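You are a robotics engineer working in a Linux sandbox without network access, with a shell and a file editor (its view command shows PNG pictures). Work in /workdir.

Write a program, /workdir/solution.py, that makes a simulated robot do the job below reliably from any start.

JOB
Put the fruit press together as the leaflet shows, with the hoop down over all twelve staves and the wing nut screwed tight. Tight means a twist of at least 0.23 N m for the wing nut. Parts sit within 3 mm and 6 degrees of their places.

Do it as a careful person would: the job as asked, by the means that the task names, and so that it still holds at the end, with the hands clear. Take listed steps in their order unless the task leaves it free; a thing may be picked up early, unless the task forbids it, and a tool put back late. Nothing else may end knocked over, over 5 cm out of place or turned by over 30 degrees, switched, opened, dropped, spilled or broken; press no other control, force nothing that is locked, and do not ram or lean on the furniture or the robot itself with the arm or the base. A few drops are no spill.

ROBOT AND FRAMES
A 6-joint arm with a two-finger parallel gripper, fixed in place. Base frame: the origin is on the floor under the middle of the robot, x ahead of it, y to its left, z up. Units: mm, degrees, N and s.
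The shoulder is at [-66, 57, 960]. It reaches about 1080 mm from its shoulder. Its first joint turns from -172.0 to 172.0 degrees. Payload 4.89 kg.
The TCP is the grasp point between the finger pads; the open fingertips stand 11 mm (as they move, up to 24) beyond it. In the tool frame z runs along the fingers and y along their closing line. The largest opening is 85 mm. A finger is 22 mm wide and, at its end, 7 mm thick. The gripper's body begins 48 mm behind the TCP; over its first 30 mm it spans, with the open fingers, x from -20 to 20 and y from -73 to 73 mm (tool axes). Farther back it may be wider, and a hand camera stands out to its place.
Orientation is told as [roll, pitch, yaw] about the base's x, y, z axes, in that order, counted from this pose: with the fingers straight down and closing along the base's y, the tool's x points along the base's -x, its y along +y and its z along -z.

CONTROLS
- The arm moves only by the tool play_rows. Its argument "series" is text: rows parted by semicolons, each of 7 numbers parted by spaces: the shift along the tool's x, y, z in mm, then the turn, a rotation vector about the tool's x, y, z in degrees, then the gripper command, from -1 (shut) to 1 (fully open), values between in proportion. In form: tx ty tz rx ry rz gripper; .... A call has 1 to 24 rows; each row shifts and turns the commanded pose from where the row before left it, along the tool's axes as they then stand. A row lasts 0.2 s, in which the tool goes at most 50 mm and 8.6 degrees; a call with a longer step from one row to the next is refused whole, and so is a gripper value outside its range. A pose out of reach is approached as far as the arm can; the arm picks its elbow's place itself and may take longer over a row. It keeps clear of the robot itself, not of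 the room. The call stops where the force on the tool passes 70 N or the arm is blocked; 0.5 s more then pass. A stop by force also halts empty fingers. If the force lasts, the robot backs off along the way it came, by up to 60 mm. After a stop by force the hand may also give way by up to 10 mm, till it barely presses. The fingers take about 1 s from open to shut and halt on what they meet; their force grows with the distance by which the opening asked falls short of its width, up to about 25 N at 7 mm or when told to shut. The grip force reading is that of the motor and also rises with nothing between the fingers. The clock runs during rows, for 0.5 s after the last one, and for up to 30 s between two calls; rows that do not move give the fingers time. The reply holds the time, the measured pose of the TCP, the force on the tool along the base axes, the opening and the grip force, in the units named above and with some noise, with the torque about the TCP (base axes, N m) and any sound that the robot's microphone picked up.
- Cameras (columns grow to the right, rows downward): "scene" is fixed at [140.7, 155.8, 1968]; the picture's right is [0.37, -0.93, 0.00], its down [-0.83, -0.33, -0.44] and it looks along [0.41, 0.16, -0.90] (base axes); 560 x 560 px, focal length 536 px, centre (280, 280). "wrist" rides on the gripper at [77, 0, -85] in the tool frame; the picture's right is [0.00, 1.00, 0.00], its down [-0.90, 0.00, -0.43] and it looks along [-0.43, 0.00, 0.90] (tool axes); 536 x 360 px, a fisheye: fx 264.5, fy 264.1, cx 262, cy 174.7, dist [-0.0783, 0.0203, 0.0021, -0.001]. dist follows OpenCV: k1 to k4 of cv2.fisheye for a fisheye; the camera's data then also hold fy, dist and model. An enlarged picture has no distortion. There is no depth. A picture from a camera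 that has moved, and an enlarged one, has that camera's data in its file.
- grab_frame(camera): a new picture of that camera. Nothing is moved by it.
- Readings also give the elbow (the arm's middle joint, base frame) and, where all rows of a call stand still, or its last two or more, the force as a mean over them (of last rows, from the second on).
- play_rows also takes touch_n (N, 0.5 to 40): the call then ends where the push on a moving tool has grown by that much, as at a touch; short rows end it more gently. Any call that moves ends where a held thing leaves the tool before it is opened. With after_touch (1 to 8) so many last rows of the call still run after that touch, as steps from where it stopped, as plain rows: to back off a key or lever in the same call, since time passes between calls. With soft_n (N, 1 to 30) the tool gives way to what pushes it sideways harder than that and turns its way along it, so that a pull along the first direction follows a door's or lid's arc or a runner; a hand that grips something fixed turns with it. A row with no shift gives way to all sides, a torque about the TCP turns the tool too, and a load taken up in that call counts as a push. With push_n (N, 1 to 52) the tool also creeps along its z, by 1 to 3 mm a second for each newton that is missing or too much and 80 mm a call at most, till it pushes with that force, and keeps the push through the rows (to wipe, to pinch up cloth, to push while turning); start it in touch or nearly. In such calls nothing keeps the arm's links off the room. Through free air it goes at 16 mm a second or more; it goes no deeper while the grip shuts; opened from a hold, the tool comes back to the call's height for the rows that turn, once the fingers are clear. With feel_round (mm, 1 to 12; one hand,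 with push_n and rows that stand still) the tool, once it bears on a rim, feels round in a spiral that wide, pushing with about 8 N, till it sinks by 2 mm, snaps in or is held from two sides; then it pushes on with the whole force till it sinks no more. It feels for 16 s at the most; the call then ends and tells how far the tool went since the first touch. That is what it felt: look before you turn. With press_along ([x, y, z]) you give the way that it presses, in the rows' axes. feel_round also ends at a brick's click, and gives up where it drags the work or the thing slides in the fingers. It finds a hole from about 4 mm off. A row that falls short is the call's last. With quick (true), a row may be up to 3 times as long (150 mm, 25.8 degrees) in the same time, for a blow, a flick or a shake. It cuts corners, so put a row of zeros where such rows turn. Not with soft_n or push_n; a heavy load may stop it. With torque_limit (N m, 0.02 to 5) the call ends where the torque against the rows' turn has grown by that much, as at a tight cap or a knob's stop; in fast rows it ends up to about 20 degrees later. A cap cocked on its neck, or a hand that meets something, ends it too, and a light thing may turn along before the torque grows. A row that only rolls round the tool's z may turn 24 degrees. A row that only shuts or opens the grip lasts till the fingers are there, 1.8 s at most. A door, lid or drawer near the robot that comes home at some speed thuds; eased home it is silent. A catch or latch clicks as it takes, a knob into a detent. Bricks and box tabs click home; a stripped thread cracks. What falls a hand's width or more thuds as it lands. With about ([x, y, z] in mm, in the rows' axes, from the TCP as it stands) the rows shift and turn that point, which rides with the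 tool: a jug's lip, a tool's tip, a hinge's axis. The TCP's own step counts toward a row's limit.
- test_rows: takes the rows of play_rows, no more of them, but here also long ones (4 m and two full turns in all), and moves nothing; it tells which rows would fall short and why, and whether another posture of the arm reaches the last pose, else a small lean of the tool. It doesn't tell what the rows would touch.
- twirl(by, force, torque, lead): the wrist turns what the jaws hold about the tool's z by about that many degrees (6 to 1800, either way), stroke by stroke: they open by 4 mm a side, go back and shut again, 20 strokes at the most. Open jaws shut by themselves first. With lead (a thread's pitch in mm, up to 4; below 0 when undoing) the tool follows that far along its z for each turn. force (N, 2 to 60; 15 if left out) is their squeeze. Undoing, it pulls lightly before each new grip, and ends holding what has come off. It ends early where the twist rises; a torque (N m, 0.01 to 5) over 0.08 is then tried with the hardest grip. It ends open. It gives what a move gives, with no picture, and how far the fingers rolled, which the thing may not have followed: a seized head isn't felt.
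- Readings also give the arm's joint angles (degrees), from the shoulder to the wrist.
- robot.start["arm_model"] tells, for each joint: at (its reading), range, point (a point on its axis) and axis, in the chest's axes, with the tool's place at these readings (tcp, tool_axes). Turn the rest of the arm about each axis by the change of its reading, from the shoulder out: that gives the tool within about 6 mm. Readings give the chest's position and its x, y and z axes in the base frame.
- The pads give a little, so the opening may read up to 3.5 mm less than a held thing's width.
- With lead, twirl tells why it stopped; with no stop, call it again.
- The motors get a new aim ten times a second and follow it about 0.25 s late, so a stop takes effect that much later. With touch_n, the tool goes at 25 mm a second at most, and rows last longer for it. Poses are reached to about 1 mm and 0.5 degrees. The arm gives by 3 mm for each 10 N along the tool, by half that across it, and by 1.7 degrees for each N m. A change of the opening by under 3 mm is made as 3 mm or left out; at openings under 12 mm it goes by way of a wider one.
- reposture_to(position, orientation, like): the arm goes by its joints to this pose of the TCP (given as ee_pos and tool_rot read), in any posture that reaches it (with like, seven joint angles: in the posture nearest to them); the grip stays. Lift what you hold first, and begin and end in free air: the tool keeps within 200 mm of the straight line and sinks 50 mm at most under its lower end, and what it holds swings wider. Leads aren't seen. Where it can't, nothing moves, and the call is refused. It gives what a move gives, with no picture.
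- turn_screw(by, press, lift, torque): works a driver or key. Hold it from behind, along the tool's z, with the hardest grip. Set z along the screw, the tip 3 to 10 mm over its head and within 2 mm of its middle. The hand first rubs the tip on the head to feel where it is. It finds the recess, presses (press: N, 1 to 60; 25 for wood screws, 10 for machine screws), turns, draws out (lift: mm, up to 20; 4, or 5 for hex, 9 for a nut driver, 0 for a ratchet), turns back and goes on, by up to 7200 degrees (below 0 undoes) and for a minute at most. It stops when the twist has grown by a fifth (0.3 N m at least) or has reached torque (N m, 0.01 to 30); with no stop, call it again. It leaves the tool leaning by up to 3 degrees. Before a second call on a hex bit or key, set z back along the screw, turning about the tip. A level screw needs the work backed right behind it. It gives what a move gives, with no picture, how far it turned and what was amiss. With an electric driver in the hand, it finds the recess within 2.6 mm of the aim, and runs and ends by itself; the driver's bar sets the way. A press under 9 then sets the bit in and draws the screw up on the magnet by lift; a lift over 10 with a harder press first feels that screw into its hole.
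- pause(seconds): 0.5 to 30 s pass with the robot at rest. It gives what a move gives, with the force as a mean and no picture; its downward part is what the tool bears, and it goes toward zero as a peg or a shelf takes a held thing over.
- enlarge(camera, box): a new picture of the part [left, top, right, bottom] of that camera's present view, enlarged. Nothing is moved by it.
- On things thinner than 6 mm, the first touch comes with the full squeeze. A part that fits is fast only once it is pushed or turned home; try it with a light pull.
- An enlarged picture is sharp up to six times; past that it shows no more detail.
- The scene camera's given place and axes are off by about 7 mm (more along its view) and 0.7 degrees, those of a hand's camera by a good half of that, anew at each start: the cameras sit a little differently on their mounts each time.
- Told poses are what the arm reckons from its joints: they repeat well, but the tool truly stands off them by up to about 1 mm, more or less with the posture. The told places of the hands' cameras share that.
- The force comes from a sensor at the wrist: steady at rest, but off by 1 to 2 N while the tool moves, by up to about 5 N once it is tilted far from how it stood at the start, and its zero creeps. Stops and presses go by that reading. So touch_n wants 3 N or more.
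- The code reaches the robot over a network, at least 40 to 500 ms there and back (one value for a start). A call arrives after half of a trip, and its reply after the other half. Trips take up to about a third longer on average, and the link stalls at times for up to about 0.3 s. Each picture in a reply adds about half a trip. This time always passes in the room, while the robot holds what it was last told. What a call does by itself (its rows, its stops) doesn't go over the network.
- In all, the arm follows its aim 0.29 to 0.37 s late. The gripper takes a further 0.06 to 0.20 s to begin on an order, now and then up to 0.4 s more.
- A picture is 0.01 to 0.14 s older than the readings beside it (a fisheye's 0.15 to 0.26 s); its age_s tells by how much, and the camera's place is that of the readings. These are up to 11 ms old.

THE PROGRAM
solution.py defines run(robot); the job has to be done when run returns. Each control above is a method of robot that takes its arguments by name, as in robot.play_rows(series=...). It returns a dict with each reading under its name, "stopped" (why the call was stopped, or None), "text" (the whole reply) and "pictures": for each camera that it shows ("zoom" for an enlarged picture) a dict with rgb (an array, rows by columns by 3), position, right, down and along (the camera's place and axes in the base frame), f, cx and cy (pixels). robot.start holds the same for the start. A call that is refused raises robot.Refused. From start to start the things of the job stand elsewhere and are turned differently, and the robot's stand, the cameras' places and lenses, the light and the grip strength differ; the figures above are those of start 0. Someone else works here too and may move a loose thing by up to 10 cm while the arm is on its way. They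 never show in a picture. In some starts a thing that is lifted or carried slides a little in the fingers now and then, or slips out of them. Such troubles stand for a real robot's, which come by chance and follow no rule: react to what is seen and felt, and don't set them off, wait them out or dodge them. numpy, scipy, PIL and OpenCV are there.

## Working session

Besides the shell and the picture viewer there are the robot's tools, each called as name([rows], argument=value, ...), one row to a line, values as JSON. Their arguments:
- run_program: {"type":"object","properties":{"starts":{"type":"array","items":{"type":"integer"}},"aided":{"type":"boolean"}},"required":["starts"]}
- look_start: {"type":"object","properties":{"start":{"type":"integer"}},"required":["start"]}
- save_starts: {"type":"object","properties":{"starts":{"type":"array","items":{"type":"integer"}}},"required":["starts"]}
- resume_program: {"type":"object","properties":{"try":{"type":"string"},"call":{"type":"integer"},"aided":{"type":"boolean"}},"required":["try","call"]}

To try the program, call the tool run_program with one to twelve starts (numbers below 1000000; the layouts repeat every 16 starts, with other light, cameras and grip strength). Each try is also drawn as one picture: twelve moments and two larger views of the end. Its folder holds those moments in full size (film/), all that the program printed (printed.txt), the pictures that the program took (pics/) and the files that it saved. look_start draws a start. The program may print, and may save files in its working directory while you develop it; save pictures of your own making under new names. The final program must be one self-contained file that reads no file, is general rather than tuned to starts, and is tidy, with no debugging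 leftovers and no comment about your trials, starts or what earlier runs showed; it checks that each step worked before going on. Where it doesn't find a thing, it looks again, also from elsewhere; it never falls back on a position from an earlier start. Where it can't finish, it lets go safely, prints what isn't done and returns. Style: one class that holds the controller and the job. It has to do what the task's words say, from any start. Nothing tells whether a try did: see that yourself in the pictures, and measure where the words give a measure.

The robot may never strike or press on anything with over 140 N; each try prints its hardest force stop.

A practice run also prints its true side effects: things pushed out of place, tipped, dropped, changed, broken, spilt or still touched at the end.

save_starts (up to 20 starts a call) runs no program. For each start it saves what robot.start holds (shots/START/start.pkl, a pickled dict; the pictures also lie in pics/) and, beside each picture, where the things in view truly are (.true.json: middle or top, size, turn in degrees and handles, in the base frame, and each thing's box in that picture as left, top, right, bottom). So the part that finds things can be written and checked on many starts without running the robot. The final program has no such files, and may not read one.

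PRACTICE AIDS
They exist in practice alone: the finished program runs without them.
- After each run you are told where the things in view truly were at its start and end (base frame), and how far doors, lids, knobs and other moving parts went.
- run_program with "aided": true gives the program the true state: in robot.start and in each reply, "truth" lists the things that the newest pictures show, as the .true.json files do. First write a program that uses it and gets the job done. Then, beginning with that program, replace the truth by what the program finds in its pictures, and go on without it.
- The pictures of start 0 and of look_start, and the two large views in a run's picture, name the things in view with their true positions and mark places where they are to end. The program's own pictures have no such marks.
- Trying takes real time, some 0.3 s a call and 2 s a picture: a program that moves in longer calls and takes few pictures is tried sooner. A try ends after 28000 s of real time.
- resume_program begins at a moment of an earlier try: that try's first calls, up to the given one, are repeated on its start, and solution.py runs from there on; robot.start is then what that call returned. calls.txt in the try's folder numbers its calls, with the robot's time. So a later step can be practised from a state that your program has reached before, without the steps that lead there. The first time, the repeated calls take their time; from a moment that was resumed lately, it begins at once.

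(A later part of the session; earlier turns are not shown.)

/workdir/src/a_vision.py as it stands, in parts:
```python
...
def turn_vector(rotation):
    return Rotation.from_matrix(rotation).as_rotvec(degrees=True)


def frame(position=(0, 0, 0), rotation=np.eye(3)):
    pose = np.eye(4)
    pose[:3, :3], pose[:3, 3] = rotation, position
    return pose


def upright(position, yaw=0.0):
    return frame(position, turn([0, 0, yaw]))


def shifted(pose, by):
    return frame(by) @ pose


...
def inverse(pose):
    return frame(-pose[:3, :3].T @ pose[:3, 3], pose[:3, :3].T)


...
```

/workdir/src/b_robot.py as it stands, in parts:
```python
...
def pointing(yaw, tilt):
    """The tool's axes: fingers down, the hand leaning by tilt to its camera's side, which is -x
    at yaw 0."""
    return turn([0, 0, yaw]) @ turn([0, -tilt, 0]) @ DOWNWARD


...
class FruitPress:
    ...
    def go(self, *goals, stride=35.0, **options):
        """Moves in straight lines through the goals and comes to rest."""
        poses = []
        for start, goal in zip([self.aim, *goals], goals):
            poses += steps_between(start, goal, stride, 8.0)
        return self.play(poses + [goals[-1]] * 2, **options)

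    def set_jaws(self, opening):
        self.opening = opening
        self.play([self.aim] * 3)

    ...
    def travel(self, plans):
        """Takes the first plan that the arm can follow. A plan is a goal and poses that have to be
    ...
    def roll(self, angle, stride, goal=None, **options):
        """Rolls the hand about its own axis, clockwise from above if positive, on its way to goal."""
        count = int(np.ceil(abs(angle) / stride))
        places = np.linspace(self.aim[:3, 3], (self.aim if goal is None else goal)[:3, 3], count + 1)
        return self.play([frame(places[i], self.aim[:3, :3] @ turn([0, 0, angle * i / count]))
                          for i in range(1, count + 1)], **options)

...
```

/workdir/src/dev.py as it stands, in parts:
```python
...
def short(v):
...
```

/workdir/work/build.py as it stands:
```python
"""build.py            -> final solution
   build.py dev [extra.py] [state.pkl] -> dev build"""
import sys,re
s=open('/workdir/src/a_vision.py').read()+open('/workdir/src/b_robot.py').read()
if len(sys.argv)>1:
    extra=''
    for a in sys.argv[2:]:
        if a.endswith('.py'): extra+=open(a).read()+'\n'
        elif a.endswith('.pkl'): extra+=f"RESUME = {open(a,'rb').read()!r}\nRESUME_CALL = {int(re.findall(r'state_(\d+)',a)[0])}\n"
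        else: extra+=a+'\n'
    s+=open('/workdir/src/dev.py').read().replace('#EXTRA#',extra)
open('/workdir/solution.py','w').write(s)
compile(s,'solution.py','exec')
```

```bash
cd /workdir && sed -n '/> tighten/,$p' runs/020_start102/printed.txt | cut -c1-210; sed -n 640,690p runs/020_start102/calls.txt | cut -c1-200
```

```text
#641 t1161 real1459 > tighten(wing nut,<572.2,341.6,1107.3 y170.7 l0.0>)
  #644 t1168 play{'touch_n': 5} n4 ok=True <572.4,342.0,1130.0 y-9.3 l0.3> err[0.  0.2 0.4][ 0.3 -0.1  0. ] F[-0.9  0.3  0.1] M[-0.08 -0.07 0.04] w44.0
    #646 t1172 play{'torque_limit': 0.12} n2 ok=True <572.3,342.3,1129.9 y-42.2 l0.3> err[-0.1  0.5  2.3][ 0.3 -0.   0.1] F[0.4 1.1 4.1] M[-0.07 0.08 0.08] w28.1
    #650 t1183 play{'torque_limit': 0.12} n9 ok=True <573.2,342.1,1126.6 y-42.1 l0.1> err[ 0.8  0.3 -1. ][ 0.1 -0.1  0.2] F[2.1 3.5 1.6] M[-0.35 -0.11 0.06] w28.1
    #654 t1194 play{'torque_limit': 0.12} n9 ok=True <573.3,341.5,1128.6 y-42.0 l0.2> err[ 0.9 -0.3  1. ][0.2 0.1 0.3] F[5.8 3.  3.4] M[-0.31 -0.06 0.05] w28.1
    #658 t1204 play{'torque_limit': 0.12} n9 ok=True <573.7,340.9,1127.1 y-42.1 l0.4> err[ 1.3 -0.9 -0.5][0.4 0.2 0.2] F[8.8 2.2 0.8] M[-0.36 -0.13 0.05] w28.1
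    #662 t1216 play{'torque_limit': 0.12} n9 ok=True <572.6,340.4,1127.6 y-42.2 l0.4> err[ 0.2 -1.4  0. ][0.1 0.4 0.1] F[11.3 -2.5  1.1] M[-0.28 -0.04 0.05] w28.1
    #666 t1227 play{'torque_limit': 0.12} n9 ok=True <571.8,340.9,1127.6 y-42.2 l0.5> err[-0.6 -0.9  0. ][0.1 0.5 0.1] F[ 8.2 -5.3  1.1] M[-0.43 -0.14 0.06] w28.1
    #670 t1236 play{'torque_limit': 0.12} n9 ok=True <571.6,341.1,1126.9 y-42.6 l0.4> err[-0.8 -0.7 -0.7][ 0.1  0.4 -0.3] F[ 3.7 -8.3  0.7] M[-0.35 -0.15 0.06] w28.1
    #674 t1247 play{'torque_limit': 0.12} n9 ok=True <571.6,341.4,1127.9 y-42.5 l0.4> err[-0.8 -0.4  0.3][-0.   0.4 -0.2] F[ 2.4 -9.3  1.2] M[-0.28 -0.18 0.09] w28.1
  #677 spin(<572.4,341.8,1129.6 y-9.3 l0.0>,32.99) = False Mz0.01 <568.6,344.1,1128.5 y137.8 l0.5>
  #679 release(44) = None
    #682 track_pan(view147) = True  pan<569.7,342.1,898.7 y93.5 l0.0> s[0.69]
  #682 locate(wing nut) = <569.2,341.8,1101.8 y137.5 l0.0> s0.70 rel<-0.3,0.5,4.1 y43.9 l0.0>
  #685 t1274 play{'touch_n': 5} n4 ok=True <567.6,346.7,1128.8 y137.7 l0.4> err[-2.1  4.6 -0.8][-0.2  0.3  0.2] F[-0.5 -0.3  0.2] M[-0.02 -0.01 0.04] w44.0
    #687 t1280 play{'torque_limit': 0.12} n9 ok=True <569.0,341.8,1128.5 y-42.5 l0.5> err[-0.7 -0.3  0.9][-0.3  0.4 -0.2] F[  2.1 -10.8   3.7] M[-0.46 -0.06 0.08] w28.1
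    #691 t1291 play{'torque_limit': 0.12} n9 ok=True <568.9,345.0,1128.2 y-42.0 l0.2> err[-0.8  2.9  0.6][0.  0.2 0.3] F[ -1.4 -10.2   3.6] M[-0.21 -0.18 0.06] w28.1
    #695 t1302 play{'torque_limit': 0.12} n9 ok=True <567.6,345.8,1127.3 y-41.8 l0.1> err[-2.1  3.7 -0.3][-0.  -0.1  0.5] F[-5.1 -0.2  1.4] M[-0.06 0.00 0.05] w28.1
    #699 t1312 play{'torque_limit': 0.12} n9 ok=True <569.3,344.9,1127.7 y-42.1 l0.4> err[-0.4  2.8  0.1][ 0.2 -0.4  0.2] F[-2.9  7.3  1.7] M[0.05 0.15 0.06] w28.1
      #703 play_rows stopped=stopped in row 9: the torque grew by the amount asked; the commanded pose is now the measured one {}
    #703 t1322 play{'torque_limit': 0.12} n9 ok=False <571.4,342.0,1128.2 y-8.7 l0.4> err[ 1.7 -0.1  0.6][ 0.2 -0.3 33.6] F[-2.5  0.2 -0.5] M[0.11 0.13 0.00] w27.8
  #703 spin(<569.7,342.1,1129.6 y137.5 l0.0>,179.77) = True Mz0.00 <571.4,342.0,1128.2 y-8.7 l0.4>
  #705 release(44) = None
    #708 track_pan(view148) = True  pan<572.6,341.9,898.6 y93.0 l0.0> s[0.70]
  #708 locate(wing nut) = <572.5,341.7,1097.2 y-174.6 l0.0> s0.70 rel<-0.2,0.1,-0.5 y92.4 l0.0>
  #711 t1336 play{'touch_n': 5} n4 ok=True <573.3,341.8,1129.8 y9.4 l0.4> err[ 0.7 -0.1  0.2][-0.1  0.4  4. ] F[-0.8  0.5 -0.6] M[-0.15 -0.06 0.04] w43.7
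  #724 twist(0.04,136.73) = True Mz0.52 <572.9,341.9,1129.8 y-44.1 l0.4>
  #726 release(44) = None
    #729 track_pan(view149) = True  pan<572.5,341.6,898.7 y92.2 l0.0> s[0.78]
  #729 locate(wing nut) = <572.3,341.4,1097.2 y154.8 l0.0> s0.74 rel<-0.2,0.2,-0.5 y62.7 l0.0>
#729 tighten(wing nut,<572.2,341.6,1107.3 y170.7 l0.0>) = None
The press is assembled and its wing nut is tight.
#730 withdraw() = None
END real 2163.652653694153 sim 1364.9 calls 730 pics 150 min j1 -40.7
640 1160.6 s play_rows
641 1160.7 s enlarge
642 1162.5 s test_rows
643 1165.5 s play_rows
644 1168.5 s play_rows
645 1170.5 s play_rows
646 1171.6 s play_rows
647 1174.2 s play_rows
648 1176.8 s play_rows
649 1179.2 s play_rows
650 1182.6 s play_rows
651 1185.2 s play_rows
652 1187.5 s play_rows
653 1189.9 s play_rows
654 1193.7 s play_rows
655 1196.3 s play_rows
656 1198.7 s play_rows
657 1201.0 s play_rows
658 1204.0 s play_rows
659 1206.6 s play_rows
660 1209.0 s play_rows
661 1211.3 s play_rows
662 1215.7 s play_rows
663 1218.3 s play_rows
664 1220.7 s play_rows
665 1223.0 s play_rows
666 1226.8 s play_rows
667 1229.4 s play_rows
668 1231.8 s play_rows
669 1234.0 s play_rows
670 1236.5 s play_rows
671 1239.1 s play_rows
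672 1241.5 s play_rows
673 1243.9 s play_rows
674 1247.2 s play_rows
675 1250.2 s play_rows
676 1252.6 s play_rows
677 1255.0 s play_rows
678 1257.6 s play_rows
679 1259.4 s play_rows
680 1259.5 s test_rows
681 1264.1 s play_rows
682 1264.2 s enlarge
683 1266.0 s test_rows
684 1271.0 s play_rows
685 1274.0 s play_rows
686 1276.0 s play_rows
687 1279.7 s play_rows
688 1282.9 s play_rows
689 1285.2 s play_rows
690 1287.6 s play_rows
```

```bash
cd /workdir && cat > work/x1.py <<'EOF'
def MAIN(d):
    def show(tag, goal):
        e = inverse(goal) @ d.tool
        print(tag, 'err', np.round(d.tool[:3,3]-goal[:3,3],2).tolist(), np.round(turn_vector(e[:3,:3]),2).tolist(), short(d.tool), d.angles, 'F', d.force)
    start = frame([572, 342, 1230], pointing(137.7, 0))
    d.travel([[shifted(start, [0,0,45])]]); show('arrive', shifted(start,[0,0,45]))
    d.go(start, touch_n=5); show('down', start)
    for k in range(2):
        d.roll(180, 20, torque_limit=0.12); show('pure fwd', d.aim)
        d.roll(-180, 23); show('pure back', d.aim)
    for k in range(2):
        d.roll(180, 20, shifted(start,[0,0,-2]), torque_limit=0.12); show('dz fwd', d.aim)
        d.roll(-180, 23, start); show('dz back', d.aim)
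    d.roll(180, 20, shifted(start,[5,0,0]), torque_limit=0.12); show('dx fwd', d.aim)
    d.roll(-180, 23, start); show('dx back', d.aim)
    for k in range(4):
        d.roll(180, 20, shifted(start,[0,0,-2]), torque_limit=0.12); show('sync fwd', d.aim)
        d.set_jaws(80); show('   open', d.aim)
        d.aim = frame(d.tool[:3, 3], d.aim[:3, :3])
        d.roll(-180, 23, start); show('sync back', d.aim)
        d.set_jaws(0)
    rng = np.random.default_rng(0)
    for k in range(8):
        top = frame([*(np.array([520, 300]) + rng.uniform(-120, 120, 2)), 1400], pointing(rng.uniform(-60, 90), 25))
        d.travel([[top]])
        def tip(tag, goal):
            p = inverse(goal) @ shifted(upright(goal[:3,3]), [0,0,-105])
            print(k, tag, np.round(((d.tool - goal) @ p)[:3,3], 2).tolist())
        tip('top', top)
        for tag, z, o in (('a', -150, dict(touch_n=6)), ('b', -158, dict(touch_n=6)), ('c', -162, dict(touch_n=6, stride=1.0))):
            d.aim = d.tool
            d.go(shifted(top, [0,0,z]), **o); tip(tag, shifted(top, [0,0,z]))
EOF
python work/build.py dev work/x1.py
```

```text
(no output)
```

run_program(starts=[102])

```text
start 102: the program ran to its end; ended at 191 s after 71 calls; force stops 0; side effects: none; picture: runs/021_start102/film.png
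truly, at the start (base frame, mm): fruit press pan middle [572.0, 354.0, 1008.0], turned -176.0 degrees; beech stave middle [465.0, 712.0, 962.0], turned -90.0 degrees; beech stave middle [465.0, 655.0, 962.0], turned -90.0 degrees; beech stave middle [465.0, 598.0, 962.0], turned -90.0 degrees; beech stave middle [525.0, 712.0, 962.0], turned -90.0 degrees; beech stave middle [525.0, 655.0, 962.0], turned -90.0 degrees; beech stave middle [525.0, 598.0, 962.0], turned -90.0 degrees; beech stave middle [585.0, 712.0, 962.0], turned -90.0 degrees; beech stave middle [585.0, 655.0, 962.0], turned -90.0 degrees; beech stave middle [585.0, 598.0, 962.0], turned -90.0 degrees; beech stave middle [645.0, 712.0, 962.0], turned -90.0 degrees; beech stave middle [645.0, 655.0, 962.0], turned -90.0 degrees; beech stave middle [645.0, 598.0, 962.0], turned -90.0 degrees; strainer disc middle [434.0, 128.0, 919.0], turned -88.0 degrees; pressing ram middle [421.0, -26.0, 955.0], turned 11.0 degrees; basket hoop middle [623.0, 29.0, 924.0], turned -90.0 degrees
truly, at the end (base frame, mm): fruit press pan middle [572.0, 354.0, 1008.0], turned -176.0 degrees; beech stave middle [465.0, 712.0, 962.0], turned -90.0 degrees; beech stave middle [465.0, 655.0, 962.0], turned -90.0 degrees; beech stave middle [465.0, 598.0, 962.0], turned -90.0 degrees; beech stave middle [525.0, 712.0, 962.0], turned -90.0 degrees; beech stave middle [525.0, 655.0, 962.0], turned -90.0 degrees; beech stave middle [525.0, 598.0, 962.0], turned -90.0 degrees; beech stave middle [585.0, 712.0, 962.0], turned -90.0 degrees; beech stave middle [585.0, 655.0, 962.0], turned -90.0 degrees; beech stave middle [585.0, 598.0, 962.0], turned -90.0 degrees; beech stave middle [645.0, 712.0, 962.0], turned -90.0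 degrees; beech stave middle [645.0, 655.0, 962.0], turned -90.0 degrees; beech stave middle [645.0, 598.0, 962.0], turned -90.0 degrees; strainer disc middle [434.0, 128.0, 919.0], turned -88.0 degrees; pressing ram middle [421.0, -26.0, 955.0], turned 11.0 degrees; basket hoop middle [623.0, 29.0, 924.0], turned -90.0 degrees
42.1 y-59.7 l25.1> err[-0.1  0.4  0.1][-0.4  0.1  0.1] F[-0.3  0.2  0.8] M[0.01 0.01 0.02] w0.0
3 b [-0.6, -0.1, 0.1]
#51 t130 play{'touch_n': 6} n7 ok=True <625.1,376.1,1237.7 y-59.7 l25.0> err[ 0.7  0.3 -0.3][ 0.1  0.  -0.1] F[-0.2 -0.1  0.8] M[0.04 0.04 0.02] w0.0
3 c [0.83, 0.38, -0.3]
4 top [0.0, 0.5, -0.2]
#54 t143 play{'touch_n': 6} n7 ok=True <605.5,187.5,1250.2 y49.2 l24.9> err[-0.3 -0.6  0.2][-0.  -0.1 -0.2] F[0.2 0.5 0.3] M[-0.10 0.07 0.02] w0.0
4 a [-0.52, -0.59, 0.2]
#55 t144 play{'touch_n': 6} n3 ok=True <606.0,187.9,1241.6 y49.7 l24.9> err[ 0.2 -0.2 -0.4][ 0.2 -0.1  0.2] F[0.3 0.7 0.7] M[-0.15 0.07 0.01] w0.0
4 b [-0.02, -0.19, -0.4]
#56 t146 play{'touch_n': 6} n6 ok=True <606.0,187.7,1238.8 y49.5 l24.8> err[ 0.2 -0.4  0.8][-0.2 -0.2  0.1] F[0.4 0.1 0.9] M[-0.08 0.12 0.04] w0.0
4 c [0.36, -0.96, 0.8]
5 top [0.39, -0.16, -1.0]
#59 t157 play{'touch_n': 6} n7 ok=True <441.7,387.2,1250.5 y21.3 l25.1> err[-0.5  0.   0.5][-0.2  0.1  0.2] F[0.2 0.2 0.9] M[-0.09 0.12 0.02] w0.0
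5 a [-0.11, -0.36, 0.5]
#60 t158 play{'touch_n': 6} n3 ok=True <441.9,387.2,1241.7 y21.3 l24.9> err[-0.3  0.  -0.3][ 0.2 -0.1 -0. ] F[0.4 0.3 0.8] M[-0.08 0.13 0.02] w0.0
5 b [-0.55, 0.28, -0.3]
#61 t160 play{'touch_n': 6} n6 ok=True <442.3,387.7,1237.6 y21.3 l24.9> err[ 0.1  0.5 -0.4][ 0.2 -0.1 -0. ] F[0.  0.2 1.1] M[-0.08 0.08 0.02] w0.0
5 c [-0.15, 0.78, -0.4]
6 top [-0.3, 0.45, -0.2]
#64 t172 play{'touch_n': 6} n7 ok=True <472.7,281.4,1249.7 y-55.7 l24.9> err[ 0.8 -0.  -0.3][ 0.1 -0.1  0. ] F[-0.5  0.1  0.8] M[0.02 -0.02 0.06] w0.0
6 a [0.8, 0.2, -0.3]
#65 t173 play{'touch_n': 6} n3 ok=True <471.2,281.6,1242.4 y-55.6 l25.4> err[-0.7  0.2  0.4][0.2 0.4 0. ] F[0.1 0.4 0.8] M[-0.03 0.07 0.03] w0.0
6 b [-0.04, -0.26, 0.4]
#66 t175 play{'touch_n': 6} n7 ok=True <472.3,281.6,1238.3 y-55.6 l24.9> err[0.4 0.2 0.3][ 0.2 -0.1  0.1] F[-0.1 -0.3  0.9] M[0.05 0.02 0.06] w0.0
6 c [0.4, 0.4, 0.3]
7 top [0.58, -0.04, -0.1]
#69 t187 play{'touch_n': 6} n7 ok=True <430.2,341.2,1250.6 y37.2 l24.8> err[0.4 0.3 0.6][ 0.2 -0.2  0.1] F[0.4 0.3 0.9] M[-0.10 0.12 0.02] w0.0
7 a [-0.02, 0.16, 0.6]
#70 t189 play{'touch_n': 6} n3 ok=True <429.5,340.4,1241.9 y36.9 l25.3> err[-0.3 -0.5 -0.1][ 0.1  0.3 -0.3] F[0.3 0.4 0.7] M[-0.13 0.10 0.01] w0.0
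7 b [-0.09, 0.05, -0.1]
#71 t191 play{'touch_n': 6} n6 ok=True <429.4,341.3,1237.9 y36.8 l24.8> err[-0.4  0.4 -0.1][-0.  -0.2 -0.3] F[0.  0.  0.8] M[-0.04 0.07 0.02] w0.0
7 c [-0.82, 0.26, -0.1]
END real 118.88071894645691 sim 190.8 calls 71 pics 0 min j1 -3.0
```

```bash
cd /workdir && grep -v "^#" runs/021_start102/printed.txt | cut -c1-150
```

```text
arrive err [0.2, -0.5, -0.2] [0.2, 0.2, 0.3] <572.2,341.5,1274.8 y137.4 l0.3> [  21.2   19.2   47.5   66.9   90.1 -116.3] F [ 0.4 -0.3  0. ]
down err [0.0, 0.4, 0.0] [0.2, 0.2, 0.3] <572.0,342.4,1230.0 y137.4 l0.3> [  21.2   16.7   57.8   74.8   90.1 -116.2] F [-0.1 -0.2  0.1]
pure fwd err [-0.1, 0.3, 0.0] [0.1, -0.1, 0.2] <571.9,342.3,1230.0 y-42.5 l0.1> [21.2 16.9 57.5 74.4 90.1 63.7] F [ 0.3 -0.2  0.4]
pure back err [-0.2, 0.2, 0.1] [-0.2, -0.1, 0.2] <571.8,342.2,1230.1 y137.5 l0.2> [  21.2   17.    57.3   74.1   90.  -116.3] F [-0.3  0.3  0.2]
pure fwd err [-0.1, 0.4, 0.4] [-0.2, -0.0, 0.1] <571.9,342.4,1230.4 y-42.4 l0.2> [21.2 16.8 57.6 74.5 89.9 63.6] F [-0.1 -0.1  0. ]
pure back err [-0.1, 0.3, -0.1] [0.0, 0.0, 0.1] <571.9,342.3,1229.9 y137.6 l0.0> [  21.2   16.9   57.6   74.5   90.  -116.4] F [-0.7  0.2  0. ]
dz fwd err [0.1, 0.2, 0.1] [0.3, -0.1, 0.0] <572.1,342.2,1228.1 y-42.3 l0.3> [21.3 17.  57.6 74.4 90.2 63.6] F [0.4 0.5 0.3]
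dz back err [0.1, 0.1, 0.0] [0.2, -0.2, 0.2] <572.1,342.1,1230.0 y137.5 l0.3> [  21.1   16.8   57.7   74.5   89.7 -116.4] F [0.3 0.6 0.3]
dz fwd err [-0.1, 0.0, 0.1] [0.0, -0.2, 0.4] <571.9,342.0,1228.1 y-42.7 l0.2> [21.3 16.8 58.  74.9 90.2 63.9] F [ 0.4  0.5 -0.3]
dz back err [-0.3, 0.1, -0.3] [-0.1, 0.1, -0.2] <571.7,342.1,1229.7 y137.9 l0.1> [  21.2   16.9   57.5   74.4   90.1 -116.6] F [ 0.   0.2 -0.1]
dx fwd err [0.3, -0.1, -0.4] [0.1, 0.0, 0.1] <577.3,341.9,1229.6 y-42.4 l0.1> [21.  17.6 56.6 74.1 90.1 63.4] F [-0.5 -0.2 -0.2]
dx back err [0.6, -0.3, -0.5] [0.0, 0.0, 0.1] <572.6,341.7,1229.5 y137.6 l0.0> [  21.2   16.9   57.5   74.4   90.  -116.5] F [-0.2  0.2  0.1]
sync fwd err [0.6, 0.1, 0.1] [0.2, -0.2, 0.1] <572.6,342.1,1228.1 y-42.4 l0.3> [21.2 16.9 57.7 74.6 90.2 63.7] F [0.1 0.1 0.1]
   open err [0.7, 0.0, 0.0] [0.1, -0.2, 0.1] <572.7,342.0,1228.0 y-42.4 l0.2> [21.2 16.9 57.7 74.6 90.2 63.6] F [0.2 0.1 0. ]
sync back err [-0.7, 0.0, -0.7] [-0.0, -0.2, -0.0] <571.3,342.0,1229.3 y137.7 l0.2> [  21.1   16.8   57.7   74.4   89.9 -116.5] F [0.2 0.6 0.5]
sync fwd err [-0.6, 0.0, -0.5] [-0.2, -0.0, 0.2] <571.4,342.0,1227.5 y-42.5 l0.2> [21.2 16.6 58.4 75.1 89.9 63.7] F [0.  0.5 0.3]
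   open err [-0.7, 0.0, -0.7] [-0.2, -0.0, 0.2] <571.3,342.0,1227.3 y-42.5 l0.2> [21.2 16.6 58.4 75.1 89.9 63.7] F [0.2 0.1 0.3]
sync back err [0.7, 0.2, 0.0] [0.1, 0.2, -0.1] <572.7,342.2,1230.0 y137.8 l0.2> [  21.2   16.9   57.6   74.6   90.2 -116.6] F [-0.5  0.3 -0.2]
sync fwd err [0.3, 0.3, 0.7] [-0.1, -0.1, 0.2] <572.3,342.3,1228.7 y-42.5 l0.1> [21.2 16.8 57.8 74.7 90.1 63.8] F [-0.4  0.1  0.4]
   open err [0.3, 0.3, 0.8] [-0.1, -0.1, 0.3] <572.3,342.3,1228.8 y-42.6 l0.1> [21.2 16.8 57.8 74.8 90.1 63.8] F [-0.5  0.2  0. ]
sync back err [0.1, 0.0, -1.1] [0.2, -0.2, -0.1] <572.1,342.0,1228.9 y137.8 l0.3> [  21.1   16.7   58.    74.8   89.7 -116.7] F [0.  0.1 0. ]
sync fwd err [-0.1, 0.2, -0.4] [0.0, -0.2, 0.1] <571.9,342.2,1227.6 y-42.4 l0.2> [21.2 16.7 58.1 75.  90.2 63.6] F [0.  0.3 0.7]
   open err [0.0, 0.2, -0.6] [0.0, -0.2, 0.1] <572.0,342.2,1227.4 y-42.4 l0.2> [21.2 16.7 58.2 75.  90.2 63.6] F [-0.2  0.2  0.9]
sync back err [0.2, -0.4, -0.5] [-0.1, -0.2, 0.1] <572.2,341.6,1229.5 y137.6 l0.2> [  21.1   17.    57.4   74.2   89.9 -116.5] F [-0.5  0.4 -0.7]
0 top [0.1, -0.39, -0.2]
0 a [-0.06, 0.7, -0.1]
0 b [0.08, -0.25, 0.0]
0 c [0.68, 0.45, 0.3]
1 top [0.14, 0.76, 0.0]
1 a [0.2, -0.32, -0.2]
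1 b [0.29, -0.22, 0.0]
1 c [0.13, -0.18, 1.1]
2 top [0.5, 0.5, -0.1]
2 a [-0.6, -0.5, 0.1]
2 b [-0.55, 0.94, -0.1]
2 c [0.33, 0.14, 0.2]
      SHORT would fall short: row 6 (row 6: joint 3 at its end (1 is at the shoulder); short by 91.0 mm and 0.0 degrees; n
      SHORT would fall short: row 6 (row 6: joint 3 at its end (1 is at the shoulder); short by 91.0 mm and 0.0 degrees; n
      SHORT would fall short: row 6 (row 6: joint 3 at its end (1 is at the shoulder); short by 91.0 mm and 0.0 degrees; n
3 top [-78.49, -20.58, -161.8]
3 a [0.13, 0.38, -0.5]
3 b [-0.6, -0.1, 0.1]
3 c [0.83, 0.38, -0.3]
4 top [0.0, 0.5, -0.2]
4 a [-0.52, -0.59, 0.2]
4 b [-0.02, -0.19, -0.4]
4 c [0.36, -0.96, 0.8]
5 top [0.39, -0.16, -1.0]
5 a [-0.11, -0.36, 0.5]
5 b [-0.55, 0.28, -0.3]
5 c [-0.15, 0.78, -0.4]
6 top [-0.3, 0.45, -0.2]
6 a [0.8, 0.2, -0.3]
6 b [-0.04, -0.26, 0.4]
6 c [0.4, 0.4, 0.3]
7 top [0.58, -0.04, -0.1]
7 a [-0.02, 0.16, 0.6]
7 b [-0.09, 0.05, -0.1]
7 c [-0.82, 0.26, -0.1]
END real 118.88071894645691 sim 190.8 calls 71 pics 0 min j1 -3.0
```

```bash
cd /workdir && for r in 014_start1 015_start1 016_start1; do echo == $r; grep -n -E "torque_limit|roll|stroke|back|open" runs/$r/printed.txt | cut -c1-200 | head -40; done; sed -n '/def MAIN/,/^def run/p' runs/016_start1/solution.py | cut -c1-200 | head -60
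```

```text
== 014_start1
138:Traceback (most recent call last):
== 015_start1
25:  #148 t338 play{'push_n': 4, 'torque_limit': 0.3} n6 ok=True <580.3,239.0,1136.4 y-83.5 l0.3> err[-0.   1.  -0.3][ 0.  -0.3 -0.1] F[5.5 1.7 3.7] M[-0.06 0.11 0.02] w28.1
26:#148 roll(90) = True
27:stroke 0 True dz -0.5 turn 89.89825468581213 time: 337.8 | ee_pos: [580.3, 239.0, 1136.4] | tool_rot: [0.0, 0.3, -83.5] | force: [5.5, 1.7, 3.7] | moment: [-0.06, 0.11, 0.02] | gripper_width: 28.1 
28:#150 roll(-180) = True
30:  #152 t349 play{'push_n': 4, 'torque_limit': 0.3} n11 ok=True <580.4,237.4,1133.7 y-83.3 l0.3> err[ 0.2 -1.6 -2.7][-0.1  0.   0.2] F[ 5.  -2.   3.7] M[-0.14 0.02 0.03] w28.1
31:#152 roll(180) = True
32:stroke 1 True dz -1.2000000000000455 turn 179.80052360807963 time: 349.1 | ee_pos: [580.4, 237.4, 1133.7] | tool_rot: [-0.1, 0.3, -83.3] | force: [5.0, -2.0, 3.7] | moment: [-0.14, 0.02, 0.03] | gr
33:#154 roll(-180) = True
35:  #156 t360 play{'push_n': 4, 'torque_limit': 0.3} n11 ok=True <580.5,237.4,1130.6 y-83.6 l0.1> err[ 0.1  0.  -3.1][ 0.1  0.2 -0.3] F[ 5.2 -2.6  3. ] M[-0.05 -0.05 0.02] w28.1
36:#156 roll(180) = True
37:stroke 2 True dz -1.2000000000000455 turn 180.20052360329476 time: 360.4 | ee_pos: [580.5, 237.4, 1130.6] | tool_rot: [0.0, 0.1, -83.6] | force: [5.2, -2.6, 3.0] | moment: [-0.05, -0.05, 0.02] | gr
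38:#158 roll(-180) = True
40:  #160 t372 play{'push_n': 4, 'torque_limit': 0.3} n11 ok=True <580.7,237.1,1127.7 y-83.4 l0.2> err[ 0.2 -0.3 -2.9][-0.3  0.   0.2] F[ 3.5 -4.2  3.5] M[-0.18 -0.05 0.03] w28.1
41:#160 roll(180) = True
42:stroke 3 True dz -0.8999999999998636 turn 179.89982546592285 time: 371.6 | ee_pos: [580.7, 237.1, 1127.7] | tool_rot: [-0.2, 0.1, -83.4] | force: [3.5, -4.2, 3.5] | moment: [-0.18, -0.05, 0.03] | g
43:#162 roll(-180) = True
45:  #164 t383 play{'push_n': 4, 'torque_limit': 0.3} n11 ok=True <580.8,237.0,1124.8 y-83.4 l0.1> err[ 0.1 -0.2 -2.8][ 0.2 -0.   0. ] F[ 3.2 -3.9  5.7] M[-0.26 -0.11 0.04] w28.1
46:#164 roll(180) = True
47:stroke 4 True dz -1.0 turn 179.79965093290912 time: 382.9 | ee_pos: [580.8, 237.0, 1124.8] | tool_rot: [0.0, 0.1, -83.4] | force: [3.2, -3.9, 5.7] | moment: [-0.26, -0.11, 0.04] | gripper_width: 28
48:#166 roll(-180) = True
50:  #168 t394 play{'push_n': 4, 'torque_limit': 0.3} n11 ok=True <580.7,237.2,1122.6 y-83.4 l0.1> err[ 0.   0.1 -2.2][-0.1  0.1 -0. ] F[ 3.7 -5.1  3.6] M[-0.05 -0.03 0.03] w28.1
51:#168 roll(180) = True
52:stroke 5 True dz -0.20000000000004547 turn 179.90104719701947 time: 394.1 | ee_pos: [580.7, 237.2, 1122.6] | tool_rot: [-0.1, 0.0, -83.4] | force: [3.7, -5.1, 3.6] | moment: [-0.05, -0.03, 0.03] | 
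53:#170 roll(-180) = True
55:  #172 t406 play{'push_n': 4, 'torque_limit': 0.3} n11 ok=True <580.7,237.4,1122.7 y-83.2 l0.1> err[0.1 0.2 0.2][-0.  -0.1  0.2] F[ 2.1 -5.   3.3] M[-0.11 -0.14 0.07] w27.7
56:#172 roll(180) = True
57:stroke 6 True dz 0.0 turn 179.700349063901 time: 405.6 | ee_pos: [580.7, 237.4, 1122.7] | tool_rot: [-0.1, 0.1, -83.2] | force: [2.1, -5.0, 3.3] | moment: [-0.11, -0.14, 0.07] | gripper_width: 27.7
58:#174 roll(-180) = True
60:  #176 t417 play{'push_n': 4, 'torque_limit': 0.3} n11 ok=True <580.5,237.2,1122.9 y-83.2 l0.2> err[-0.2 -0.2  0.1][-0.2 -0.   0. ] F[ 2.4 -5.1  3.6] M[0.04 -0.15 0.08] w27.7
61:#176 roll(180) = True
62:stroke 7 True dz 0.20000000000004547 turn 179.79965093290906 time: 416.7 | ee_pos: [580.5, 237.2, 1122.9] | tool_rot: [-0.2, 0.1, -83.2] | force: [2.4, -5.1, 3.6] | moment: [0.04, -0.15, 0.08] | gr
63:#178 roll(-180) = True
65:  #180 t429 play{'push_n': 4, 'torque_limit': 0.3} n11 ok=True <580.4,237.4,1122.8 y-83.4 l0.1> err[ 0.   0.2 -0.1][ 0.2  0.1 -0.1] F[ 4.6 -2.   4. ] M[-0.14 -0.07 0.11] w27.7
66:#180 roll(180) = True
67:stroke 8 True dz -0.10000000000013642 turn 179.80069812673867 time: 428.8 | ee_pos: [580.4, 237.4, 1122.8] | tool_rot: [0.1, 0.0, -83.4] | force: [4.6, -2.0, 4.0] | moment: [-0.14, -0.07, 0.11] | g
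68:#182 roll(-180) = True
71:  #184 t439 play{'push_n': 4, 'torque_limit': 0.3} n11 ok=False <580.4,238.0,1122.8 y43.3 l0.2> err[ 0.1  0.5 -0.1][ -0.1  -0.4 126.8] F[ 1.  -0.4  0.2] M[0.10 0.10 -0.13] w27.7
72:#184 roll(180) = False
73:stroke 9 False dz 0.0 turn 53.100349067090946 time: 439.1 | ee_pos: [580.4, 238.0, 1122.8] | tool_rot: [0.2, 0.1, 43.3] | force: [1.0, -0.4, 0.2] | moment: [0.1, 0.1, -0.13] | gripper_width: 27.7 |
== 016_start1
25:#148 t338 play{'torque_limit': 0.12} n8 ok=True <580.2,238.2,1131.5 y-85.1 l0.3> err[-0.1 -0.1  2.3][ 0.2 -0.2  0.1] F[ 3.5 -1.5  4.4] M[0.02 0.13 0.04] w28.1
26:stroke 0 True turn 90.00087266613235
27:#152 t350 play{'torque_limit': 0.12} n15 ok=True <580.3,237.0,1130.8 y-85.3 l0.1> err[ 0.  -1.3  1.6][ 0.1  0.  -0.1] F[ 5.3 -4.1  1.1] M[-0.16 0.14 0.03] w28.1
28:stroke 1 True turn 180.40069812673863
29:#156 t362 play{'torque_limit': 0.12} n15 ok=True <580.5,237.3,1131.1 y-84.8 l0.1> err[ 0.2 -1.   1.9][ 0.1 -0.1  0.4] F[ 1.3 -3.9  2. ] M[-0.09 0.00 0.04] w28.1
30:stroke 2 True turn 179.8003490660276
31:#160 t374 play{'torque_limit': 0.12} n15 ok=True <580.4,236.8,1131.3 y-85.3 l0.1> err[ 0.1 -1.5  2.1][ 0.1  0.  -0.1] F[ 1.3 -3.8  1.6] M[-0.04 0.01 0.05] w28.1
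32:stroke 3 True turn 180.20000000000005
33:#164 t385 play{'torque_limit': 0.12} n15 ok=True <580.4,237.4,1131.6 y-85.1 l0.2> err[ 0.1 -0.9  2.4][0.1 0.2 0.1] F[ 1.1 -3.4  2.3] M[-0.08 -0.01 0.03] w28.1
34:stroke 4 True turn 180.09965093450404
35:#168 t398 play{'torque_limit': 0.12} n15 ok=True <580.2,237.2,1131.9 y-85.3 l0.3> err[-0.1 -1.1  2.7][ 0.2  0.2 -0.1] F[ 4.2 -4.8  2. ] M[0.02 0.07 0.02] w28.1
36:stroke 5 True turn 180.1984292124456
37:#172 t410 play{'torque_limit': 0.12} n15 ok=True <580.3,237.3,1132.4 y-85.2 l0.1> err[ 0.  -1.   3.2][0.1 0.1 0. ] F[ 3.5 -5.2  1.8] M[-0.04 -0.05 0.02] w28.1
38:stroke 6 True turn 180.1996509339724
39:#176 t423 play{'torque_limit': 0.12} n15 ok=True <580.3,237.2,1132.6 y-85.3 l0.4> err[ 0.  -1.1  3.4][ 0.1  0.4 -0.1] F[ 3.5 -3.7  1.8] M[-0.15 0.05 0.02] w28.1
40:stroke 7 True turn 180.2998254701762
41:#180 t436 play{'torque_limit': 0.12} n15 ok=True <580.3,237.1,1132.7 y-85.4 l0.2> err[ 0.  -1.2  3.5][ 0.1  0.2 -0.2] F[ 1.3 -3.7  2.3] M[0.00 0.07 0.03] w28.1
42:stroke 8 True turn 180.49965093450407
43:#184 t449 play{'torque_limit': 0.12} n15 ok=True <580.3,237.1,1133.3 y-85.5 l0.1> err[ 0.  -1.2  4.1][ 0.1  0.1 -0.3] F[ 3.8 -4.3  1.7] M[-0.12 0.09 0.04] w28.1
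44:stroke 9 True turn 180.59999999999997
45:#188 t460 play{'torque_limit': 0.12} n15 ok=True <580.3,237.1,1133.9 y-85.2 l0.1> err[ 0.  -1.2  4.7][ 0.1 -0.1  0. ] F[ 1.1 -4.1  1.8] M[-0.06 -0.02 0.03] w28.1
46:stroke 10 True turn 180.29930187857792
47:#192 t472 play{'torque_limit': 0.12} n15 ok=True <580.3,237.4,1133.5 y-85.2 l0.1> err[ 0.  -0.9  4.3][ 0.1 -0.   0. ] F[ 3.4 -4.7  1.9] M[-0.12 -0.04 0.03] w28.1
48:stroke 11 True turn 180.3003490670909
50:#196 t482 play{'torque_limit': 0.12} n15 ok=False <579.9,238.0,1134.5 y9.6 l0.2> err[-0.4 -0.3  5.3][ 0.2 -0.1 94.8] F[-3.6 -1.9  0.2] M[0.02 0.16 -0.10] w27.7
51:stroke 12 False turn 85.19999999840502
53:open yaw 9.7 Mz 0.01 F [ 0.7 -0.1 -0.1] w 36.5
84:open yaw -45.4 Mz 0.00 F [ 0.8 -0.2 -0.9] w 36.9
86:back yaw -44.9 Mz -0.10 F [-1.1 -2.6 -0.1] w 28.1
87:back yaw -43.3 Mz -0.16 F [-0.9 -3.2  0.3] w 28.1
88:back yaw -41.7 Mz -0.13 F [-2.3 -2.5 -0.1] w 28.1
89:back yaw -40.0 Mz -0.02 F [-5.1 -1.2  0.3] w 28.1
90:back yaw -38.8 Mz -0.10 F [-4.1 -0.9  0.4] w 28.1
91:back yaw -37.3 Mz -0.10 F [-3.6 -1.6  0.4] w 27.7
92:back yaw -35.9 Mz -0.09 F [-2.3 -2.1 -0.1] w 27.7
93:back yaw -34.1 Mz -0.06 F [-2.5 -2.3 -0.5] w 27.7
def MAIN(d):
    st = d.steps[18]; d.seated = d.steps[:2] + d.steps[15:18]
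    d.place(st); d.release(st); d.seated.append(st)
    d.loose.append(SimpleNamespace(kind='nut', pose=upright([773, 516, 900.4], 0), score=.5)); d.back_edge = 800
    st = d.steps[19]
    for _ in range(3):
        if d.pick(st): break
    d.place(st)
    d.held = None
    d.set_jaws(44); d.go(shifted(d.aim, [0, 0, 50]))
    v = d.look(carry(d.pan, [0, 0, 225]), 60)
    sc, nut = refine([v], 'nut', d.pan @ upright([0, 0, 208.7], yaw_of(d.tool) - yaw_of(d.pan)), [1, 1, 2, 2, 2, 3]); print(sc, short(nut))
    goal = hold(upright([*nut[:2, 3], d.level + 203]), st.how, yaw_of(nut), 0)
    d.go(shifted(goal, [0, 0, 40])); d.go(goal, touch_n=5); d.set_jaws(0)
    def stroke(angle, per, down, **o):
        n = int(np.ceil(abs(angle) / per))
        return d.play([nudged(d.aim, [0, 0, down * i / n, 0, 0, angle * i / n]) for i in range(1, n + 1)], **o)
    for k in range(14):
        y0 = yaw_of(d.tool)
        ok = stroke(180 if k else 90, 12, 2, torque_limit=0.12)
        print('stroke', k, ok, 'turn', wrap(y0 - yaw_of(d.tool) - 90) + 90)
        if not ok: break
        d.set_jaws(80); stroke(-180, 22, -2); d.set_jaws(0)
    def show(tag): print(tag, f"yaw {yaw_of(d.tool):.1f} Mz {d.moment[2]:.2f} F {d.force} w {d.width}")
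    show('stop'); d.set_jaws(36); show('open'); d.set_jaws(0); show('shut')
    for k in range(40):
        stroke(2, 1, 0); show('fwd')
        if d.moment[2] > 0.42: break
    d.play([d.aim] * 5); show('hold')
    d.set_jaws(36); show('open'); d.set_jaws(0); show('shut')
    for k in range(8):
        stroke(-1.5, 1, 0); show('back')
    for k in range(45):
        stroke(3, 1.5, 0); show('fwd')
        if d.moment[2] > 1.6 or 'crack' in d.robot.last['text']: break
    d.set_jaws(60); d.go(shifted(d.aim, [0, 0, 40]))
    d.seated.append(st); d.sits(st)

RESUME = b'\x80\x04\x95\xb0\'\x00\x00\x00\x00\x00\x00}\x94(\x8c\x03arm\x94\x8c\x05types\x94\x8c\x0fSimpleNamespace\x94\x93\x94)R\x94}\x94(\x8c\x05chest\x94\x8c\x16numpy._core.multiarray\x94\x8c\x0c_re
RESUME_CALL = 119



def run(robot):
```

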